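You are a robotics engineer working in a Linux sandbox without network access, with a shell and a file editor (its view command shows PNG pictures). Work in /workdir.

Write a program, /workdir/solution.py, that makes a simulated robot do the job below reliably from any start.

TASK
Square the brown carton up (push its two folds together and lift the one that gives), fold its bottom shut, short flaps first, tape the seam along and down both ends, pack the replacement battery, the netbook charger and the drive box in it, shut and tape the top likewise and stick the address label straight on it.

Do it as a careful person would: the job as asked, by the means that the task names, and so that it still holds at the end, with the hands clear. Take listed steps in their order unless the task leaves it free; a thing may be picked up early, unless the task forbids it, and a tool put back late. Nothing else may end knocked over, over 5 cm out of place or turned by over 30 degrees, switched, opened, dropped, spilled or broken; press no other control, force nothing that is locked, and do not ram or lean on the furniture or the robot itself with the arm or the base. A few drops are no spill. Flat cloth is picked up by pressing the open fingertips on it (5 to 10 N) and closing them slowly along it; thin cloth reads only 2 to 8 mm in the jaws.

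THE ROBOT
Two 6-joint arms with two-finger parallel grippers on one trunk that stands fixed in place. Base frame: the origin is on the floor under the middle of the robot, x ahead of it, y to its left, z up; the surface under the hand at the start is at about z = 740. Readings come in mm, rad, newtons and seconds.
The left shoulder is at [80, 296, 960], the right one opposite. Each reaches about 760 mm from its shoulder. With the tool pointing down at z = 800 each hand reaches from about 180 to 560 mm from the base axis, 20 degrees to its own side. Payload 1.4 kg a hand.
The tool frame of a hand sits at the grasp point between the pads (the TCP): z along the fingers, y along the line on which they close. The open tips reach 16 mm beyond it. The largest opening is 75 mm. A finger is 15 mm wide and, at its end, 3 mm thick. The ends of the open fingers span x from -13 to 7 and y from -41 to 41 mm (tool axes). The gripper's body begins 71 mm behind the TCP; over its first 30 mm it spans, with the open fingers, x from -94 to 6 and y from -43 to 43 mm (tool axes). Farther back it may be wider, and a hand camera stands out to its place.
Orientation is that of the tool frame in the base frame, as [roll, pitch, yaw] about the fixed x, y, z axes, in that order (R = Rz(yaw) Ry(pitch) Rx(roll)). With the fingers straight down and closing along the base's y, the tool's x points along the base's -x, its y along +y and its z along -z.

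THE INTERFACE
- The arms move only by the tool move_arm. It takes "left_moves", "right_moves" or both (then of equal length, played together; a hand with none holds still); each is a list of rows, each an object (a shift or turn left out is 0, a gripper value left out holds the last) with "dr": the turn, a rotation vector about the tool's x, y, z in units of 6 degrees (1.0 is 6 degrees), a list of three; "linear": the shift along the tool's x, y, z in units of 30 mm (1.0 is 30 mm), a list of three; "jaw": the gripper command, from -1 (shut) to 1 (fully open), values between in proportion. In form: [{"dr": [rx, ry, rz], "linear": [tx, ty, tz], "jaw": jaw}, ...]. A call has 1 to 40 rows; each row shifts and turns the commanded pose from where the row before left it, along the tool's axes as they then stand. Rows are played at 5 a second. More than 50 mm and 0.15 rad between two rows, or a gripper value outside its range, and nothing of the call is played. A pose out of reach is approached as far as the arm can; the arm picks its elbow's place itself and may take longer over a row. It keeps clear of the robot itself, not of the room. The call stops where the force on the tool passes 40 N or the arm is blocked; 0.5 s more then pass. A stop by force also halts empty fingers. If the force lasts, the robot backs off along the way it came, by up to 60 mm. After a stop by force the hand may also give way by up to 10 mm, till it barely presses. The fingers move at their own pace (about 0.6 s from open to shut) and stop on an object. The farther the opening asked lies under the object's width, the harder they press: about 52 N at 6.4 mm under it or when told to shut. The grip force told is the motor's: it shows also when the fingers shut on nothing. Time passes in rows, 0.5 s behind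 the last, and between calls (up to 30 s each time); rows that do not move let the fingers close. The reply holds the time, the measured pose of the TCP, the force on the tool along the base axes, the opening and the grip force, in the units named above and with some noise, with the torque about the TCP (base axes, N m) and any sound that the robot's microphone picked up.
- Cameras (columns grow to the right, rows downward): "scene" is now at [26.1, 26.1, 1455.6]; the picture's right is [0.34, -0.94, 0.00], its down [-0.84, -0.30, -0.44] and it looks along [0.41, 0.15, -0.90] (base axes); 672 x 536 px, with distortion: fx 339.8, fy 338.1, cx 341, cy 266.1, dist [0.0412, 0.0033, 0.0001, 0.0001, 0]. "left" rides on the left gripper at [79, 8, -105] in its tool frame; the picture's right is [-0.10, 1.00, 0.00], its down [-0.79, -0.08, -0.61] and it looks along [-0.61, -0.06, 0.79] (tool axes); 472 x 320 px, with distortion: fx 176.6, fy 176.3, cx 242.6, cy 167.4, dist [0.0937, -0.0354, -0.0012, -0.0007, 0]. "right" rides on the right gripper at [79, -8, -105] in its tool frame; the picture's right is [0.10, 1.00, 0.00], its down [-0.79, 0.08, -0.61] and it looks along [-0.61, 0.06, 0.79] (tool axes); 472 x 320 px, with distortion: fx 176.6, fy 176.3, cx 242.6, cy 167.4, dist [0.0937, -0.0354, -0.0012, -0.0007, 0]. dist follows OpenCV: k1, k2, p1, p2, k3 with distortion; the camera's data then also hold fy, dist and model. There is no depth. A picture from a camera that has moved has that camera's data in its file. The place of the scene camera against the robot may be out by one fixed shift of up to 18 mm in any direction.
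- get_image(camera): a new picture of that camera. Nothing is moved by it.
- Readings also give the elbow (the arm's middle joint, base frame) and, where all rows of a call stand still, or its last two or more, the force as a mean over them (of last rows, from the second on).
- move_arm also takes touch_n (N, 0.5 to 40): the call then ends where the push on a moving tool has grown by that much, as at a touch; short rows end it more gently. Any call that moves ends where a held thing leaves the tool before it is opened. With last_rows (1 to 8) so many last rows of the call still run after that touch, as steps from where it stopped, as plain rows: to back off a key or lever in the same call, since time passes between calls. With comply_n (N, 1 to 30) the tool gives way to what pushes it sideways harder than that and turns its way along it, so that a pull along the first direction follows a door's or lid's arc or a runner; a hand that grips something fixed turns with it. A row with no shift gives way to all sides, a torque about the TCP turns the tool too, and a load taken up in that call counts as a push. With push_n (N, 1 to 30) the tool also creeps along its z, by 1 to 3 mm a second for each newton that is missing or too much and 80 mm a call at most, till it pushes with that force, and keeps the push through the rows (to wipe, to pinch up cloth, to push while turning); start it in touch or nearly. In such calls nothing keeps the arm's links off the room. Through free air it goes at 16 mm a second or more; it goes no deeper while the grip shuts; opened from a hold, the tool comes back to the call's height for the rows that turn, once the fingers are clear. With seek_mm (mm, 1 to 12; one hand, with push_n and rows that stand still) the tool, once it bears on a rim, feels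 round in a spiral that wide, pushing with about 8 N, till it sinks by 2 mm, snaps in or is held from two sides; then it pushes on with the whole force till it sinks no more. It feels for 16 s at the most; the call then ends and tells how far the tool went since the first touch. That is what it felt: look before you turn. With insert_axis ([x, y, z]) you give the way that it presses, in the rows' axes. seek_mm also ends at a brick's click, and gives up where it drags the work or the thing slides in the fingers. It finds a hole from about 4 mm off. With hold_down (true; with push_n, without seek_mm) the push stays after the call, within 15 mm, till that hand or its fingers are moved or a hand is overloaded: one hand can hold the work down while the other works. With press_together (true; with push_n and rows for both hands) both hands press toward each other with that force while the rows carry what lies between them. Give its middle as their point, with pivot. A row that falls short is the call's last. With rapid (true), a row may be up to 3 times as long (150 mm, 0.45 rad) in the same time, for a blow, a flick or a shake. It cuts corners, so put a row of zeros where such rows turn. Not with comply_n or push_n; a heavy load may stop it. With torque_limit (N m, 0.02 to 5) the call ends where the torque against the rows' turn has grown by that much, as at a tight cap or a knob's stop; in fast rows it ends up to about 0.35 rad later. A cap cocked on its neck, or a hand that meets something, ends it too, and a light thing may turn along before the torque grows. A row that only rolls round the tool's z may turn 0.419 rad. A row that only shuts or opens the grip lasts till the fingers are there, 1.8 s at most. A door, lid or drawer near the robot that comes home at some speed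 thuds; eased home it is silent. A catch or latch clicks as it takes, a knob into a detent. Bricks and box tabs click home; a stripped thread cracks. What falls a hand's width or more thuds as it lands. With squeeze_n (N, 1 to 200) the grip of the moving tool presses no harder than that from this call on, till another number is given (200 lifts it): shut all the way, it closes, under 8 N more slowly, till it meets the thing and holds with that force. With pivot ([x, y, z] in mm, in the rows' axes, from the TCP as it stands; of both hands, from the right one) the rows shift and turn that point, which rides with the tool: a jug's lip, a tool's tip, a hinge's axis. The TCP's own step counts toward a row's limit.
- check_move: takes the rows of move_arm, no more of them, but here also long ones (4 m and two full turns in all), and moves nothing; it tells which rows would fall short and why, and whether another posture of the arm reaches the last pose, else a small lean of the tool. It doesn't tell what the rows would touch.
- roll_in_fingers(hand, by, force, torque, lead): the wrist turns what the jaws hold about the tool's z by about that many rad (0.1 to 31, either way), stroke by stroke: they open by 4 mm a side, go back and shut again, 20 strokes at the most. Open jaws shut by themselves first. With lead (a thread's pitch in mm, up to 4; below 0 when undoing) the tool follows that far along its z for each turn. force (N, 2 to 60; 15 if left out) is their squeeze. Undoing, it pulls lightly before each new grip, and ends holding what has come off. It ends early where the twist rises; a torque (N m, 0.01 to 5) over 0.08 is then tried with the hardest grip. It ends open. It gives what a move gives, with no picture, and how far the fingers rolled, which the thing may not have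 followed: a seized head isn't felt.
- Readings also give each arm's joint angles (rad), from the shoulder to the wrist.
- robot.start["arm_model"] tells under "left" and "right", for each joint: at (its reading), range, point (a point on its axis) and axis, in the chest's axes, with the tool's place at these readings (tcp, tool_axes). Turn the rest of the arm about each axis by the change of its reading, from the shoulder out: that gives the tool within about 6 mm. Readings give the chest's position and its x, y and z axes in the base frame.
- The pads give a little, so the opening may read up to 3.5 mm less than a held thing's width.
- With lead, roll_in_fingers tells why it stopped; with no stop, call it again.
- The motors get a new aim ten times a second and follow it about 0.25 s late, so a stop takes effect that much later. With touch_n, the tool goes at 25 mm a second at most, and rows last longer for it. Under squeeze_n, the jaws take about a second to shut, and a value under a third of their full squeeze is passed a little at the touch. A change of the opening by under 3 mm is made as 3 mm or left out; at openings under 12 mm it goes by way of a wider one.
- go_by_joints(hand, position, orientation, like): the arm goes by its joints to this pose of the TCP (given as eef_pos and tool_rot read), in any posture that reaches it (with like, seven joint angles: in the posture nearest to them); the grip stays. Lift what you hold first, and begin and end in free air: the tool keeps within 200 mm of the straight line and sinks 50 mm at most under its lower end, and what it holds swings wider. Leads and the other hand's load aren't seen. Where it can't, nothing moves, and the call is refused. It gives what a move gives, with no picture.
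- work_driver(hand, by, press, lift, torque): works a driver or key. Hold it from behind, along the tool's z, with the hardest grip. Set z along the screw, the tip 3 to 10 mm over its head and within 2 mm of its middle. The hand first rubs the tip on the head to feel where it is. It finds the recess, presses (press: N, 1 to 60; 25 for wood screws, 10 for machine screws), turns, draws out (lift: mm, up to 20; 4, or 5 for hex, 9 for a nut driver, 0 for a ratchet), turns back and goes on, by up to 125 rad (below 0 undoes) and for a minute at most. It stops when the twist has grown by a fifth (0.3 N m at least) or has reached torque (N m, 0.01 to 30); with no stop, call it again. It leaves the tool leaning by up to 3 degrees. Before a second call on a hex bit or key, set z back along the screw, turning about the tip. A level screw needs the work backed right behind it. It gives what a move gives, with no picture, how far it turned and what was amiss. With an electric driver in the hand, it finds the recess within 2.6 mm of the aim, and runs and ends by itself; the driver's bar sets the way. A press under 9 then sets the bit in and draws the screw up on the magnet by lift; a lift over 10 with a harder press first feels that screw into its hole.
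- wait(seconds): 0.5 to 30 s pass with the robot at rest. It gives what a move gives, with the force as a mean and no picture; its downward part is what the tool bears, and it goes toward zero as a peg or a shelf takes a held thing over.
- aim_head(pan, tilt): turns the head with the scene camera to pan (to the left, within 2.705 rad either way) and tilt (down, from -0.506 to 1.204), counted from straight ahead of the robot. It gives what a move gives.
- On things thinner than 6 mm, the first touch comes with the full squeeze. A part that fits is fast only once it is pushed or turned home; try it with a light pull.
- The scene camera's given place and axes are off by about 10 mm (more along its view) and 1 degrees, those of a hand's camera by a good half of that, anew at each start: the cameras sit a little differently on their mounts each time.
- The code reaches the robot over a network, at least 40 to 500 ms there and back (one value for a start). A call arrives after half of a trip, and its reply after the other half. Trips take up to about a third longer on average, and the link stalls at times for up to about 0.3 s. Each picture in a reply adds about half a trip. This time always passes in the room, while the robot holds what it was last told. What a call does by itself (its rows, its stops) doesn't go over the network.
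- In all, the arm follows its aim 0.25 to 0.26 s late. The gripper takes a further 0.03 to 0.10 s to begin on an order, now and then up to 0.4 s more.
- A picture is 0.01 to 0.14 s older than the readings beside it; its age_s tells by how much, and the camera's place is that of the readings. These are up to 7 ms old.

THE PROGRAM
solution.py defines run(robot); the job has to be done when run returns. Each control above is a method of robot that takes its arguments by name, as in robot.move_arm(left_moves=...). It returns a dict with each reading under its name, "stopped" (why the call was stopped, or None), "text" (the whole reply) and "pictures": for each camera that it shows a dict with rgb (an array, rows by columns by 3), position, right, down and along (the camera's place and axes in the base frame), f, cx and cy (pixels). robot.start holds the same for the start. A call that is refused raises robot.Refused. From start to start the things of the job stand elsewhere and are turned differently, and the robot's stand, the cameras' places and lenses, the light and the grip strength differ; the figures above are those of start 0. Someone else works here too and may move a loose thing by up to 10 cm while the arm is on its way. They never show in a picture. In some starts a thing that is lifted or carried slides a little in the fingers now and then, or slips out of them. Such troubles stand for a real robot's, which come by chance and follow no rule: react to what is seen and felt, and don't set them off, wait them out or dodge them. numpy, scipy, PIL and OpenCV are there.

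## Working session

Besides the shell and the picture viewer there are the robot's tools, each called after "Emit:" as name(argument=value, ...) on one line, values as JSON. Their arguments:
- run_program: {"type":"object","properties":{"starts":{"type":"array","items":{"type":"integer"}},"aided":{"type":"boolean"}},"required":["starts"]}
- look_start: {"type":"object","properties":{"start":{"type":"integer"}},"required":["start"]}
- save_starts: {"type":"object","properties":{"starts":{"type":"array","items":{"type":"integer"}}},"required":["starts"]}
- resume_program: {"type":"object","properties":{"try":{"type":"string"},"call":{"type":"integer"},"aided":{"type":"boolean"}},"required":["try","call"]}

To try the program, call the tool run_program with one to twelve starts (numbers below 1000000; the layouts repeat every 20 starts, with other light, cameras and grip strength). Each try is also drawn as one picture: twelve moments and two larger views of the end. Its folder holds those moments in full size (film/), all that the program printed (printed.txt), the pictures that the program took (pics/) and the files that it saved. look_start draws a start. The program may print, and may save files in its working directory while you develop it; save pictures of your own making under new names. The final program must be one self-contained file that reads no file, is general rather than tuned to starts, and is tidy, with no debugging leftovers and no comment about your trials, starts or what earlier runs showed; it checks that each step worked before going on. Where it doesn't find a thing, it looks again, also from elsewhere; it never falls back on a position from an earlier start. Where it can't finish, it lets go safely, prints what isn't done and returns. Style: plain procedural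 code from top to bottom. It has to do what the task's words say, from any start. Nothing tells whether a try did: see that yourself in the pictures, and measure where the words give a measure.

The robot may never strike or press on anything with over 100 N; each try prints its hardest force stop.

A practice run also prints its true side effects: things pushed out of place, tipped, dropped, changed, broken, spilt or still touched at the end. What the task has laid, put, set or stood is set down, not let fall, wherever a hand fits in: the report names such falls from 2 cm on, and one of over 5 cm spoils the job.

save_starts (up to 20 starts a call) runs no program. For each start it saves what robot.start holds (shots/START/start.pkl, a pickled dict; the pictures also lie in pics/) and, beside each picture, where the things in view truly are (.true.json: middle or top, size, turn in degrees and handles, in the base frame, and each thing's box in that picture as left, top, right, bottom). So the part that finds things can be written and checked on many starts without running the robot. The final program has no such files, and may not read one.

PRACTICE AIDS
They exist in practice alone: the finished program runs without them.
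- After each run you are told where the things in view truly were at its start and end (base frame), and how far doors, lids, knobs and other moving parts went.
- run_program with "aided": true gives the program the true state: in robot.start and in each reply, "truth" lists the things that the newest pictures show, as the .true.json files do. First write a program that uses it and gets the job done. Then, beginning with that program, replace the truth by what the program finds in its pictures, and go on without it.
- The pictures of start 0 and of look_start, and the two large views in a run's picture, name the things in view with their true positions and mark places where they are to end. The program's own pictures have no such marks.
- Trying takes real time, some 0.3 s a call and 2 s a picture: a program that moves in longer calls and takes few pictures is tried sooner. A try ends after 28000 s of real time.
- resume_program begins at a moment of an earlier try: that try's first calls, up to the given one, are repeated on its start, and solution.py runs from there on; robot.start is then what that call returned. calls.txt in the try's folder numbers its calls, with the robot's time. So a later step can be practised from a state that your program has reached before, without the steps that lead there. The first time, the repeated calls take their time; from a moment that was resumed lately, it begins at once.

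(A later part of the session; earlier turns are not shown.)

```bash
cd /workdir && wc -l src/*.py && cat parts.txt
```

```text
    10 src/cam0.py
    93 src/debug.py
    89 src/edge0.py
   292 src/fold.py
   391 src/handle.py
   119 src/kin.py
   171 src/label.py
   121 src/main.py
   255 src/motion.py
    81 src/motion0.py
   135 src/pack.py
   178 src/room.py
   277 src/square.py
   145 src/survey.py
   210 src/tape.py
   110 src/things.py
    99 src/tip.py
   223 src/vision.py
  2999 total
kin motion things room vision survey handle square fold tape tip pack label main
```

```bash
cd /workdir && cat src/fold.py && cat t73.py
```

```text
# ---------------------------------------------------------------- folding the flaps
# In the frame of the standing carton, x runs along the seam. Flaps 0 and 1 are the short ones, 2 and 3 the long ones.

SHANK = np.r_[2:6, 8:20]
BROKEN = 57         # how far a short flap is bent at first


def sprung_back(angle):
    """Where a flap comes to rest after it has been folded to an angle."""
    return np.clip(0.654 * (angle - 11), 0, 90)


def on_flap(rim, flap, angle):
    """Where the fingertips bear on a flap that is folded in by an angle."""
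    hinge, inward, _ = hinges(rim)[flap]
    along, onward = flap_axes(inward, angle)
    return hinge + along * np.interp(angle, [0, 90, 135], [58, 50, 54] if flap < 2 else [56, 50, 50]) - onward * 4


def behind(rim, flap, angle, off=4):
    """Where the fingertips back the carton: low on a flap that still stands, else on the wall under it."""
    hinge, inward, _ = hinges(rim)[flap]
    return hinge - inward * off + (flap_axes(inward, angle)[0] * 16 if angle < 35 else -Z * 10)


def ranked_tools(arm, state, stages, best_way, R=tools((0, 15, 30, 45, 60, 72))):
    """Orientations for the fingers in the carton's frame, best first, their scores and the arm's balls.

    Each stage is the carton's parts and the place of the fingertips, which alone may touch it."""
    cost = 13 * size(R[:, :, 2] - unit(best_way))
    ease = np.full(len(R), 30.0)
    for parts, point in stages:
        R, cost, ease = (a[ease > 0] for a in (R, cost, ease))
        pose = placed(state, tip_pose(point, R))
        gap = thing_gap(body(arm, joints_for(arm, *pose)[0], 0), SimpleNamespace(model=parts, state=state))
        ease = np.min([ease, ease_of(arm, pose, ("table",), NOBODY, 0, ITEMS + ("carton",)), 10 + 3 * gap[:, SHANK].min(1), gap[:, 20:].min(1)], axis=0)
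    best = np.argsort(cost - ease)[:min(25, (ease > 0).sum())]
    poses = placed(state, tip_pose(np.array([point for _, point in stages]), R[best, None]))
    return R[best], (ease - cost)[best], body(arm, joints_for(arm, *poses)[0], 0)


def best_pair(left, right):
    """The score and the orientations of the best pair out of two rankings, with the arms clear of each other."""
    if not len(left[0]) or not len(right[0]):
        return -99, None
    gap = ball_gap(left[2][:, None], right[2])
    gap[..., :12] += 12
    score = (left[1][:, None] + right[1] + np.minimum(left[1][:, None], right[1])) / 3 + np.minimum(gap.min((2, 3)) - 45, 0)
    i, k = np.unravel_index(score.argmax(), score.shape)
    return score[i, k], (left[0][i], right[0][k])


def flaps_by_hand(state, flaps):
    """Two opposite flaps, the left hand's first."""
    return sorted(flaps, key=lambda flap: -(frame_of(state)[1] @ hinges(0)[flap][0])[1])


def square_on(flap):
    """Orientations in which both open fingers meet a short flap alike."""
    inward = hinges(0)[flap][1]
    return np.array([tool_axes(inward * lean - Z, inward * camera_side) for lean in (0.6, 0.85) for camera_side in (1, -1)])


def folding_ease(states, rim):
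    """How well the hands reach the short flaps square on, for each of the carton's states."""
    states = np.c_[states[:, :2], states[:, 2] % 180]
    return np.min([np.max([least_ease(arm, states, [tip_pose(on_flap(rim, flap, angle), R) for angle in (-20, 45, 148)], 40)
                           for R in square_on(flap)], axis=0) for arm, flap in zip(bot.arms.values(), (1, 0))], axis=0)


def short_flap_tools(state):
    """Until its bottom is taped the carton shears away from any push that is not square on."""
    rankings = []
    for arm, flap in zip(bot.arms.values(), flaps_by_hand(state, (0, 1))):
        stages = [(standing([state[3], max(a, 0), max(a, 0), 0, 0, 0]), on_flap(state[3], flap, a)) for a in (90, -20, 0, 45, 135)]
        rankings.append(ranked_tools(arm, state, stages, hinges(0)[flap][1] * 0.6 - Z, square_on(flap)))
    return best_pair(*rankings)


def long_flap_tools(state):
    rankings = []
    for arm, flap in zip(bot.arms.values(), flaps_by_hand(state, (2, 3))):
        fold = [(standing([state[3], 90, 90, max(a, 0) * (flap == 2), max(a, 0) * (flap == 3), 0]), on_flap(state[3], flap, a)) for a in (-20, 0, 90)]
        anvil = [(standing([state[3], 90, 90, 0, 0, 0]), behind(state[3], flap, angle)) for angle in (50, 50, 0)]
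        rankings.append(ranked_tools(arm, state, fold + anvil if arm.side == "left" else anvil + fold, hinges(0)[flap][1] - Z * 0.8))
    return best_pair(*rankings)


def folding_place(rim):
    """A place on the way from the work place to the robot's middle where the short flaps can be folded."""
    states = states_between(bot.work, vec(370, np.clip(bot.work[1], -60, 60), 90), 16)
    clear = room_for(states, balls_of([part(Z * 40, (113, 73, 40), CARD)]))[0]
    return states[np.argmax([min(short_flap_tools(np.r_[state, rim])[0], gap, 16) - k / 3 for k, (state, gap) in enumerate(zip(states, clear))])]


def drag(goal):
    """Pinch an upright long flap and slide the standing carton to a goal."""
    carton = things["carton"]
    side, camera_side, lean, shift = grid_of((1, -1), (1, -1), range(-40, 41, 10), (-60, 0, 60)).T
    for _ in range(6):
        inset = 48 * np.sin(np.radians(carton.state[np.where(side > 0, 7, 6)]))
        grips = np.c_[shift, side * (71.5 - inset), 0 * side + carton.state[3] + 48], turn(Y, lean) @ tool_axes(-Z, X * camera_side[:, None])
        goal = facing(carton.state, goal)
        if apart(carton.state, goal) < 12:
            return
        states, options = way_round(carton.state, goal, 16), []
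        for arm in bot.arms.values():
            ease = ease_of(arm, placed(states[:, None], raised(grips, 42)), (), NOBODY, 36, ITEMS + ("carton",))
            ease[0] = np.min([ease_of(arm, placed(carton.state, raised(grips, z)), ("carton",), NOBODY, 36) for z in (0, 55)], axis=0)
            ease = np.minimum.accumulate(ease)
            score = (ease > 3).sum(0) * 10 + ease[-1].clip(0, 12) - np.abs(lean) / 20 - np.abs(shift) / 30
            options.append((score.max(), arm, score.argmax(), states[(ease[:, score.argmax()] > 3).sum() - 1]))
        score, arm, k, end = max(options, key=lambda option: option[0])
        print('drag',carton.state[:3],end,arm.side,side[k],camera_side[k],lean[k],shift[k],round(score),len(states))
        if score < 15:
            break
        grip = grips[0][k], grips[1][k]
        clear(swept(carton.state, end, (113, 73, 30)))
        park(other(arm))
        arm.jaw = 36
        reach(arm, placed(carton.state, raised(grip, 55)))
        if not still_there("carton"):
            continue
        go(arm, *placed(carton.state, grip), step=8)
        settle(arm)
        set_jaw(arm, 0, squeeze_n=30)
        if 0.5 < arm.width < 8:
            follow((arm, [placed(state, raised(grip, 2)) for state in way_round(carton.state, end)]), learn=False)
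            if lag(arm) < 15:
                settle(arm)
            carton.state[:3] = end
        cshow('dragged',DBG.aid); brief(arm)
        set_jaw(arm, 36)
        let_off(arm, Z * 55)
        locate("carton")
    raise Trouble("the carton could not be slid to its place")


def pinch_ease(arm, state, flap, grips):
    """How well each grip bends a short flap in and leaves it again."""
    hinge, inward, _ = hinges(state[3])[flap]
    others = SimpleNamespace(state=state, model=[piece for k, piece in enumerate(standing(state[3:])) if k // 3 != flap])
    ease = []
    for angle, drawn in ((0, 50), (0, 0), (30, 0), (30, 50), (BROKEN, 0)):
        poses = placed(state, within((hinge, turn(np.cross(Z, inward), angle)), backed(grips, drawn)))
        ease += [ease_of(arm, poses, (), NOBODY, 36, ("carton",)), thing_gap(body(arm, joints_for(arm, *poses)[0], 36), others).min(-1) + 4]
    return np.min(ease, axis=0)


def break_flap(flap):
    """Pinch a short flap and bend it in between the long ones. Until that is done the open carton shears away from any push."""
    carton = things["carton"]
    camera_side, lean, shift = grid_of((1, -1), range(-45, 46, 15), range(-40, 41, 20)).T
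    grips = np.c_[0 * shift, shift, 0 * shift + 50], turn(X, lean) @ tool_axes(-Z, Y * camera_side[:, None])
    scores = {side: pinch_ease(arm, carton.state, flap, grips).clip(None, 18) - np.abs(lean) / 15 - np.abs(shift) / 20 for side, arm in bot.arms.items()}
    arm = bot.arms[max(SIDES, key=lambda side: scores[side].max())]
    k = scores[arm.side].argmax(); print('break',flap,arm.side,[s.max().round() for s in scores.values()],camera_side[k],lean[k],shift[k])
    if scores[arm.side].max() < -2:
        return drag(folding_place(carton.state[3]))
    hinge, inward, _ = hinges(carton.state[3])[flap]
    rest = sprung_back(BROKEN)
    poses = [placed(carton.state, within((hinge, turn(np.cross(Z, inward), angle)), picked(grips, k)))
             for angle in np.r_[np.linspace(carton.state[4 + flap], BROKEN, 18), np.linspace(BROKEN, rest, 8)]]
    park(other(arm))
    arm.jaw = 36
    reach(arm, backed(poses[0], 50))
    if not still_there("carton"):
        return
    go(arm, *poses[0], step=8, learn=False)
    set_jaw(arm, 0, squeeze_n=40); cshow('pinched',DBG.aid); brief(arm)
    if 0.5 < arm.width < 8:
        press(arm, poses[:18], -Z * 3); cshow('bent',DBG.aid); brief(arm)
        press(arm, poses[18:], np.zeros(3))
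        carton.state[4 + flap] = rest
    set_jaw(arm, 36)
    go(arm, *backed(arm.goal, 50), step=10, learn=False); cshow('broken',DBG.aid)
    locate("carton")


def tip_path(state, R, points):
    return [placed(state, tip_pose(point, R)) for point in points]


def flap_move(arm, state, flap, R, last, angle):
    """The move that takes a flap on from one angle to the next, with the push that it is felt to need."""
    inward = frame_of(state)[1] @ hinges(0)[flap][1]
    before, after = np.interp([last, angle], *(([state[4 + flap], 45 + max(state[4 + flap], 0) * 0.6], [0, 5.6]) if flap < 2 else ([0, 18, 30], [0, 8.5, 7.5])))
    push = turn(np.cross(Z, inward), angle - last) @ (0.75 * felt(arm) + 0.25 * before * flap_axes(inward, last)[1])
    along, onward = flap_axes(inward, angle)
    push = push + (after - before) * onward - along * (push @ along) / 2
    return arm, tip_path(state, R, [on_flap(state[3], flap, a) for a in np.linspace(last, angle, 4)[1:]]), push * min(1, 14 / size(push))


def lag(arm):
    return size(pose_of(arm)[0] - arm.goal[0])


def come_to_flaps(choose, flaps, jaw):
    """Bring the fingers before two opposite flaps. Tells the arm, its flap and its orientation for each."""
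    carton = things["carton"]
    for _ in range(4):
        score, pair = choose(carton.state)
        if score < 4 or flaps != (0, 1):
            drag(folding_place(carton.state[3]) if flaps == (0, 1) else bot.work)
            score, pair = choose(carton.state)
        print('tools',round(score),*[x for R in pair for x in ((R[:,2]*10).round(),(R[:,0]*10).round())])
        hands = list(zip(bot.arms.values(), flaps_by_hand(carton.state, flaps), pair))
        for arm, flap, R in hands:
            arm.jaw = jaw
            travel(arm, placed(carton.state, tip_pose(on_flap(carton.state[3], flap, -28), R)))
        settle(*bot.arms.values())
        if still_there("carton"):
            return hands
    raise Trouble("the carton does not stay in its place")


def leave_flaps(hands):
    follow(*[(arm, line(arm.goal, raised(backed(arm.goal, 55), 25))) for arm, _, _ in hands], learn=False)


def fold_short_flaps():
    """Fold both short flaps far in at once, or down on what is packed, so that they spring back to level."""
    carton = things["carton"]
    for flap in (0, 1) * 3:
        if carton.state[3] > 120 and carton.state[4 + flap] < 14:
            break_flap(flap)
    hands = come_to_flaps(short_flap_tools, (0, 1), 40)
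    state = carton.state
    first = int(np.clip(min(state[4:6]), 0, 80) // 10 * 10)

    def sweep(angles):
        follow(*[(arm, tip_path(state, R, [on_flap(state[3], flap, a) for a in angles(flap)]), np.zeros(3)) for arm, flap, R in hands],
               learn=False, rest=0)

    sweep(lambda flap: np.linspace(-22, first, 5 + first // 6))
    reached, going = np.zeros(2), hands; print('state',state); cshow('swept',DBG.aid); [brief(a) for a,_,_ in hands]
    angles = list(range(first, 141, 10)) + [148, 148]
    for last, angle in zip(angles, angles[1:]):
        if not going or follow(*[flap_move(arm, state, flap, R, last, angle) for arm, flap, R in going], learn=False):
            break
        for arm, flap, _ in going:
            reached[flap] = angle - max(lag(arm) - 4, 0)
        if angle in (30,50,140,148): cshow('sh%d'%angle,DBG.aid); print('    ',reached,*[x for a,_,_ in hands for x in (felt(a),(pose_of(a)[0]-a.goal[0]).round())])
        going = [hand for hand in going if lag(hand[0]) < (25 if angle < 125 else 11)]
        if len(going) < 2 and angle < 125:
            break
    call("wait", seconds=1)
    state[4:6] = np.maximum(state[4:6], sprung_back(reached))
    sweep(lambda flap: np.linspace(reached[flap] - 8, max(reached[flap] - 90, -20), 9))
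    leave_flaps(hands)
    cshow('off',DBG.aid)
    return min(reached) > 128


def crease(hand, backer, far):
    """Fold a long flap to an angle, with the other hand behind the carton."""
    (arm, flap, R), (anvil, opposite, anvil_R), state = hand, backer, things["carton"].state
    angles = [a for a in (0, 5, 10, 15, 21, 27, 34, 44, 55, 65, 75, 85, 92, 92) if min(state[4 + flap], 40) - 6 < a <= far]
    before, at = tip_path(state, R, [on_flap(state[3], flap, angles[0] + a) for a in (-25, 0)])
    slope = np.tan(np.radians(state[4 + opposite] + 8)) if state[4 + opposite] < 35 else 0.1
    near, backing = tip_path(state, anvil_R, [behind(state[3], opposite, state[4 + opposite], off) for off in (20, 4)])
    inward = frame_of(state)[1] @ hinges(0)[flap][1]
    follow((arm, line(arm.goal, before, 10)), (anvil, line(anvil.goal, near, 10)))
    settle(arm, anvil)
    follow((arm, line(before, at, 6)), (anvil, line(near, backing, 6)))
    for last, angle in zip(angles, angles[1:]):
        move = flap_move(arm, state, flap, R, last, angle)
        went = not follow(move, (anvil, [backing], -(inward + Z * slope) * max(move[2] @ inward, 0)), learn=False) and lag(arm) < 24
        if angle in(15,34,55): cshow('lg%d'%angle,DBG.aid); print('    ',*[x for a in (arm,anvil) for x in (felt(a),(pose_of(a)[0]-a.goal[0]).round())])
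        if not went:
            break
    if went and far > 90:
        call("wait", seconds=2)
    state[4 + flap] = went * np.interp(far, [34, 92], [16, 53])
    path = tip_path(state, R, [on_flap(state[3], flap, a) for a in np.linspace(angle, state[4 + flap] - 20, 7)[1:]])
    follow((arm, path, np.zeros(3)), (anvil, [backing] * 4 + line(backing, near, 8), np.zeros(3)), learn=False)
    cshow('off',DBG.aid)


def fold_long_flaps():
    """Crease the long flaps so that they stay half shut.

    A push on a stiff flap tips the empty carton unless it is backed as high up, so there the first flap is only broken
    until the second is done. A flap that catches on the edge of a short one is free once the other has pressed that down."""
    first, second = sorted(come_to_flaps(long_flap_tools, (2, 3), 0), key=lambda hand: hand[1])
    state = things["carton"].state
    for hand, backer, far in ((first, second, 34 if state[3] > 120 else 92), (second, first, 92), (first, second, 92)):
        if state[4 + hand[1]] < far * 0.45:
            crease(hand, backer, far)
    leave_flaps((first, second))
    return min(state[6:8]) > 41
import sys,pickle,glob,numpy as np,time
exec(open('dry.py').read().split("DBG.dry=1")[0])
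globals().update({k:v for k,v in G.items() if k not in('print','__name__')})
for s in range(40,52):
    restore(None,f'090_start{s}/ck_4'); carton=things['carton']
    camera_side, lean, shift = grid_of((1, -1), range(-45, 46, 15), range(-40, 41, 20)).T
    grips = np.c_[0 * shift, shift, 0 * shift + 50], turn(X, lean) @ tool_axes(-Z, Y * camera_side[:, None])
    out=[]
    for flap in (0,1):
        for side,arm in bot.arms.items():
            e=pinch_ease(arm,carton.state,flap,grips); sc=e.clip(None,18)-abs(lean)/15-abs(shift)/20; k=sc.argmax(); out.append(f'{flap}{side[0]}:{e[k]:.0f}({camera_side[k]:.0f},{lean[k]:.0f},{shift[k]:.0f})')
    print(s,carton.state[:3].round(),*out)
restore(None,'090_start42/ck_5'); t=time.time(); w=way_round(vec(379.7,-67.7,-92.1),vec(440,0,-25),16); print(time.time()-t,np.c_[w,room_for(w,balls_of([part(Z * 50, (113, 73, 25), CARD)], 20))[0]].round().tolist())
```

```bash
cd /workdir && cat src/motion.py src/main.py
```

```text
# ---------------------------------------------------------------- moving the soft arms

STICTION = np.radians([0.35, 0.3, 0.38, 1.1, 0.88, 0.85])    # how far a joint's aim must lead it
GEAR_DRAG = np.radians([0, 0.15, 0.13, 0.3, 0.3, 0])         # and how much farther for each N m that it bears
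LAG = vec(0, 0, 0, 1.1, 1.1, 1.1)                            # the wrist trails by this many rows
STIFFNESS = vec(80, 80, 80, 10, 10, 10)                      # N m / rad
FLEX = np.radians([0, 0.03, 0, 0.8, 0.8, 0.8])               # rad / N m, not seen by the readings

TIP = vec(0, 0, 16)                                          # between the fingertips, in the tool's axes
HAND_MIDDLE = vec(-38, 0, -110)

bot = SimpleNamespace(robot=None, reply=None, arms={}, scene_cal=np.zeros(6), table=None, heard="", rips=np.zeros(3))


class Trouble(Exception):
    """A step of the job did not work."""


def call(name, **args):
    reply = getattr(bot.robot, name)(**args)
    take_readings(reply)
    bot.heard += str(reply.get("heard", ""))
    return reply


def take_readings(reply):
    if "left_eef_pos" not in reply:
        return
    bot.reply = reply
    for arm in bot.arms.values():
        p = np.array(reply[arm.side + "_eef_pos"])
        R = Rot.from_euler("xyz", reply[arm.side + "_tool_rot"]).as_matrix()
        told = np.array(reply[arm.side + "_joint angles"])[[0, 1, 3, 4, 5, 6]]
        solved = inverse(arm.side, p, R)[0]
        arm.q = (told + solved) / 2 if np.abs(told - solved).max() < 0.006 else told
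        arm.width = reply[arm.side + "_gripper_width"]
        arm.force = np.array(reply[arm.side + "_ft_force"])


def connect(robot):
    bot.robot = robot
    bot.arms = {side: SimpleNamespace(side=side, bias=np.zeros(6), drive=np.zeros(6), cal=np.zeros(15),
                                      load=None, held=None, holds=(), push=np.zeros(3), point=TIP, jaw=75.0) for side in SIDES}
    take_readings(robot.start)
    for arm in bot.arms.values():
        arm.aim = forward(arm.side, arm.q)[:2]
        arm.goal = pose_of(arm)
    return bot.arms["left"], bot.arms["right"]


def joint_torques(arm, q, force, at):
    """Torques that a force at a tool point puts on the joints."""
    p, R, pts, axes = forward(arm.side, q)
    return (np.cross((p + R @ at)[..., None, :] - pts, force) * axes).sum(-1) / 1000


def outer_torques(arm, q, push):
    """Torques on the joints from what the hand carries and from what it pushes on."""
    torques = joint_torques(arm, q, -push, arm.point) if push.any() else np.zeros(6)
    return torques + joint_torques(arm, q, -Z * arm.load[0], arm.load[1]) if arm.load else torques


def flex(arm, q, push=None):
    own_weight = joint_torques(arm, q, -Z * 9.0, HAND_MIDDLE)
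    return FLEX * (own_weight + outer_torques(arm, q, arm.push if push is None else push))


def true_pose(side, q, cal):
    p, R = forward(side, q + cal[:6])[:2]
    return p + cal[6:9], R


def pose_of(arm):
    """Where the hand truly is."""
    return true_pose(arm.side, arm.q + flex(arm, arm.q), arm.cal)


def joints_for(arm, p, R, push=None):
    """The readings at which the hand truly has this pose, and their distance from the limits."""
    q, margin = inverse(arm.side, p - arm.cal[6:9], R)
    q = q - arm.cal[:6] - flex(arm, q, push)
    return q, np.minimum(np.where(margin > 0, margin + 0.1, margin), np.minimum(q - JOINT_LO, JOINT_HI - q).min(-1))


def extra_aim(arm, q, push):
    """How far the aim must lie off the joints to bear the load and to push with a force."""
    return -outer_torques(arm, q, push) / STIFFNESS


def stiction(arm, q, push):
    p, R, pts, axes = forward(arm.side, q)
    weights = ((10, pts[2], 2), (8, pts[3], 3), (9, p + R @ HAND_MIDDLE, 6))
    own = sum((np.cross(at - pts, -Z * newtons) * axes).sum(-1) / 1000 * (np.arange(6) < joints) for newtons, at, joints in weights)
    return STICTION + GEAR_DRAG * np.abs(own + outer_torques(arm, q, push))


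def pose_at(arm, q):
    q = np.clip(q, JOINT_LO + 0.012, JOINT_HI - 0.012)
    q[2] = max(q[2], 0.36)
    return forward(arm.side, q)[:2]


def aims_for(arm, path, push):
    """For each pose of a path: the aim that makes up for load, friction and lag, the way each joint is driven, and an aim that just bears the load."""
    pushes = [arm.push + (push - arm.push) * min(1, (i + 1) / min(4, len(path))) for i in range(len(path))]
    qs = np.array([joints_for(arm, p, R, force)[0] for (p, R), force in zip(path, pushes)])
    drive, last, aims = arm.drive.copy(), arm.q, []
    speed = np.diff(np.vstack([qs[:1], qs, qs[-1:]]), axis=0)
    for i, q in enumerate(qs):
        moving = np.abs(q - last) > 0.0017
        drive = np.where(moving, np.clip(drive + np.sign(q - last), -1, 1), drive)
        drive = np.where(~moving & (np.abs(drive) < 1) & (drive != arm.drive), np.sign(drive - arm.drive), drive)
        last = np.where(moving, q, last)
        bearing = q + arm.bias + extra_aim(arm, q, pushes[i])
        aims.append((pose_at(arm, bearing + drive * stiction(arm, q, pushes[i]) + LAG * (speed[i] + speed[i + 1]) / 2), drive, pose_at(arm, bearing)))
    return aims


def row_count(a, b):
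    return int(max(1, np.ceil(np.linalg.norm(b[0] - a[0]) / 48), np.ceil(np.linalg.norm(rotvec(a[1].T @ b[1])) / 0.145)))


def blend(a, b, u):
    return a[0] + (b[0] - a[0]) * u, a[1] @ Rot.from_rotvec(rotvec(a[1].T @ b[1]) * u).as_matrix()


def row_between(a, b, jaw):
    return {"linear": (a[1].T @ (b[0] - a[0]) / 30).tolist(),
            "dr": (np.degrees(rotvec(a[1].T @ b[1])) / 6).tolist(), "jaw": float(np.clip(jaw / 37.5 - 1, -1, 1))}


def take_aim(arm, known):
    """Start afresh from where the hand is. Where the robot's aim is unknown, or the hand sags under a load, it is set anew."""
    arm.bias, arm.drive, arm.push = np.zeros(6), np.zeros(6), np.zeros(3)
    arm.aim = forward(arm.side, arm.q + extra_aim(arm, arm.q, arm.push))[:2]
    if arm.load or not known:
        with suppress(bot.robot.Refused):
            call("go_by_joints", hand=arm.side, position=arm.aim[0].tolist(), orientation=Rot.from_matrix(arm.aim[1]).as_euler("xyz").tolist())
    arm.goal = pose_of(arm)


def play(arms, rows, **options):
    """Play rows. Tells why they stopped or fell short, if they did; the hands then start afresh from where they are."""
    reply = call("move_arm", **rows, **options); leadlog(arms,reply)
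    stopped = reply["stopped"] or next((reply[key] for key in reply if "out of reach" in key), None)
    for arm in bot.arms.values() if reply["stopped"] else arms if stopped else ():
        take_aim(arm, reply["stopped"])
    for arm in bot.arms.values():
        if arm.held and arm.width < arm.held.width - 9:
            raise Trouble("the %s slipped out of the hand" % dropped(arm))
    return stopped


def add_rows(rows, arms, aims, jaws):
    parts = max(row_count(arm.aim, aim) for arm, aim in zip(arms, aims))
    for arm, aim, jaw in zip(arms, aims, jaws):
        poses = [blend(arm.aim, aim, k / parts) for k in range(parts + 1)]
        rows.setdefault(arm.side + "_moves", []).extend(row_between(a, b, jaw) for a, b in zip(poses, poses[1:]))
        arm.aim = aim


def learn_bias(arm, q_before, aim, drive):
    """Keep what a move has shown of how far the aim must lie off the joints."""
    lead, band = inverse(arm.side, *aim)[0] - arm.q - extra_aim(arm, arm.q, arm.push), stiction(arm, arm.q, arm.push)
    driven = ((arm.q - q_before) * drive > 0.002) | ((joints_for(arm, *arm.goal)[0] - arm.q) * drive > 0.002)
    arm.bias = np.where(driven, lead - drive * band, np.clip(arm.bias, lead - band, lead + band))


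def follow(*moves, learn=True, rest=1, ramp=None, slack=False, **options):
    """Move hands along paths of true poses, a pose a row. Each move is (arm, path) or (arm, path, push). Tells why they stopped, if they did.

    The jaws go from the width ramp to their own. The robot takes an arm that ends far from its aim for blocked,
    so with slack, or under a load, a call ends with an aim that leaves the joints to their friction."""
    n = max(len(m[1]) for m in moves) + rest
    arms = [m[0] for m in moves]
    before, plans, rows = [arm.q for arm in arms], [], {}
    slack = slack or any(arm.load for arm in arms)
    for arm, path, *push in moves:
        push = np.array(push[0], float) if push else arm.push
        plans.append(aims_for(arm, list(path) + [path[-1]] * (n - len(path)), push))
        arm.goal, arm.push = path[-1], push
    for i, steps in enumerate(zip(*plans)):
        jaws = [arm.jaw if ramp is None else np.interp(i, [-1, n - 1 - rest], [ramp, arm.jaw]) for arm in arms]
        add_rows(rows, arms, [step[0] for step in steps], jaws)
        if i < n - 1 and len(rows[arms[0].side + "_moves"]) < 31:
            continue
        if slack:
            for k in (0, 0, 2):
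                add_rows(rows, arms, [step[k] for step in steps], jaws)
        stopped, rows = play(arms, rows, **options), {}
        if stopped:
            return stopped
    for arm, q, (aim, drive, _) in zip(arms, before, steps):
        arm.drive = drive * (not slack)
        if learn:
            learn_bias(arm, q, aim, drive)
    return None


def eased(n):
    u = np.arange(1, n + 1) / n
    return u * u * (3 - 2 * u) * 0.6 + u * 0.4


def line(a, b, step=20.0):
    """Poses from a to b, about step mm (or step / 300 rad) apart."""
    size = max(np.linalg.norm(b[0] - a[0]), 300 * np.linalg.norm(rotvec(a[1].T @ b[1])))
    return [blend(a, b, u) for u in eased(int(np.ceil(size / step)) + 1)]


def swing(arm, a, b, step=0.07):
    """Poses from a to b with the joints turning evenly."""
    qa, qb = (inverse(arm.side, p - arm.cal[6:9], R)[0] for p, R in (a, b))
    size = max(np.abs(qb - qa).max(), np.linalg.norm(b[0] - a[0]) / 350)
    poses = [forward(arm.side, qa + (qb - qa) * u)[:2] for u in eased(int(np.ceil(size / step)) + 1)]
    return [(p + arm.cal[6:9], R) for p, R in poses]


def miss(arm):
    p, R = pose_of(arm)
    return np.linalg.norm(p - arm.goal[0]) + 60 * np.linalg.norm(rotvec(R.T @ arm.goal[1]))


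def settle(*arms, within=2.0):
    """Correct hands until they are at their goals. What is learnt from a hand that does not come nearer is dropped: it touches something."""
    before = [(arm.bias, miss(arm)) for arm in arms]
    for _ in range(4):
        off = [arm for arm in arms if miss(arm) > within]
        if not off:
            break
        follow(*[(arm, [arm.goal]) for arm in off], rest=2)
    for arm, (bias, was) in zip(arms, before):
        if miss(arm) > max(within, was * 0.8):
            arm.bias = bias


def go(arm, p, R=None, step=20.0, push=None, **options):
    path = line(arm.goal, (np.array(p, float), arm.goal[1] if R is None else R), step)
    return follow((arm, path) if push is None else (arm, path, push), **options)


def set_jaw(arm, width, **options):
    arm.jaw = width
    for _ in range(2):
        if not play([arm], {arm.side + "_moves": [row_between(arm.aim, arm.aim, width)] * 2}, **options):
            break


def felt(arm):
    """The force with which the hand pushes at its working point, from how far its joints lag their aims."""
    lead = inverse(arm.side, *arm.aim)[0] - arm.q - arm.bias - extra_aim(arm, arm.q, np.zeros(3))
    lead = lead - arm.drive * stiction(arm, arm.q, arm.push)
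    per_newton = np.column_stack([joint_torques(arm, arm.q, e, arm.point) for e in np.eye(3)]) / STIFFNESS[:, None]
    return np.linalg.lstsq(per_newton, lead, rcond=None)[0]

# ---------------------------------------------------------------- the job

def plan_places():
    """Choose the places for the work as if the items were not there; they are moved out of the way."""
    real = dict(things)
    for name in ITEMS:
        del things[name]
    bot.work, bot.grip = work_place()
    squaring, gun = squaring_place(), new_thing("gun", *ready_place())
    tipping, bot.packing = tipping_place(bot.work), packing_place()
    bot.packing_grips = packing_grips(bot.packing)
    upturned, upright = landing(squaring, 161, bot.work)[3], landing(on_its_side(tipping), 94, bot.packing)[3]
    bot.needed = [placed_balls(squaring, squaring_space()), placed_balls(tipping, tipping_space()), balls_of(parts_of(gun))]
    bot.needed += [swept(a, facing(a, b), (122, 85, 30)) for a, b in (
        (upturned, bot.work), (bot.work, tipping), (upright, bot.packing), (bot.packing, bot.work))]
    things.update(real)


def make_room():
    """Move the items that lie where the carton will be needed, while all are still easy to get at."""
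    for name in ITEMS:
        if min(item_gap(name, things[name].state[None], zone)[0] for zone in bot.needed) < 10:
            move_item(name, bot.needed[0], None, items_after(name))


def square_up():
    carton = things["carton"]
    for force in (21, 25, 28):
        if things["carton"].model is not MODELS["carton"]:
            return
        for _ in range(3):
            place = squaring_place()
            clear(placed_balls(place, squaring_space()))
            if apart(place, carton.state) < 1:
                break
            shove(place)
            if apart(place, carton.state) < 12:
                break
        if open_carton(force):
            return
        locate("carton")
    raise Trouble("the carton does not open")


def stand_on_end():
    carton = things["carton"]
    if carton.model is lying and not stand_up(bot.work if carton.state[3] > 120 else packing_place()):
        raise Trouble("the jaws missed or lost the carton's flap")


def shut_short_flaps():
    if not fold_short_flaps():
        raise Trouble("a short flap did not go down")


def shut_long_flaps():
    if not fold_long_flaps():
        raise Trouble("a long flap did not go down")


def ready_the_gun():
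    bot.home = turn_gun(ready_place())


def put_the_gun_back():
    turn_gun(bot.home)


STEPS = (("plan the work", plan_places), ("make room", make_room), ("square the carton up", square_up), ("stand it bottom up", stand_on_end),
         ("fold the bottom's short flaps", shut_short_flaps), ("fold the bottom's long flaps", shut_long_flaps),
         ("lay the tape gun ready", ready_the_gun), ("tape the bottom", tape), ("tip the carton over", tip_over),
         ("stand it upright", stand_on_end), ("pack it", pack), ("fold the top's short flaps", shut_short_flaps),
         ("fold the top's long flaps", shut_long_flaps), ("tape the top", tape), ("put the tape gun back", put_the_gun_back),
         ("stick the label on", label))


def let_go():
    """Bring both hands clear, after putting what they hold back where it came from."""
    for arm in bot.arms.values():
        arm.point = TIP
        if not arm.held and arm.jaw < 5 and 0.5 < arm.width < 9:
            set_jaw(arm, 20)
        here = pose_of(arm)
        if gaps(body(arm, arm.q)).min() < 20:
            let_off(arm, Z * 35 - here[1][:, 2] * 25)
    for arm in sorted(bot.arms.values(), key=lambda arm: bool(arm.held)):
        if arm.held:
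            put_down(arm, arm.held.state)
        park(arm)


def attempt(step):
    """Do a step, from a fresh look at the table, and try it again if it goes wrong. Tells whether it is done."""
    for _ in range(3):
        try:
            look_round()
            step()
            return True
        except (Trouble, bot.robot.Refused) as trouble:
            print("Trouble:", trouble)
        with suppress(Trouble, bot.robot.Refused):
            let_go()
    return False


def run(robot):
    connect(robot)
    try:
        survey()
    except (Trouble, robot.Refused) as trouble:
        print("Nothing is done:", trouble)
        return
    for k, (_, step) in enumerate(STEPS):
        if not attempt(step):
            if step is label and any(len(arm.holds) for arm in bot.arms.values()):
                with suppress(Trouble, robot.Refused):
                    return_label()
            print("Not done:", "; ".join(name for name, _ in STEPS[k:]))
            return
    print("The carton is packed, taped and labelled.")
```

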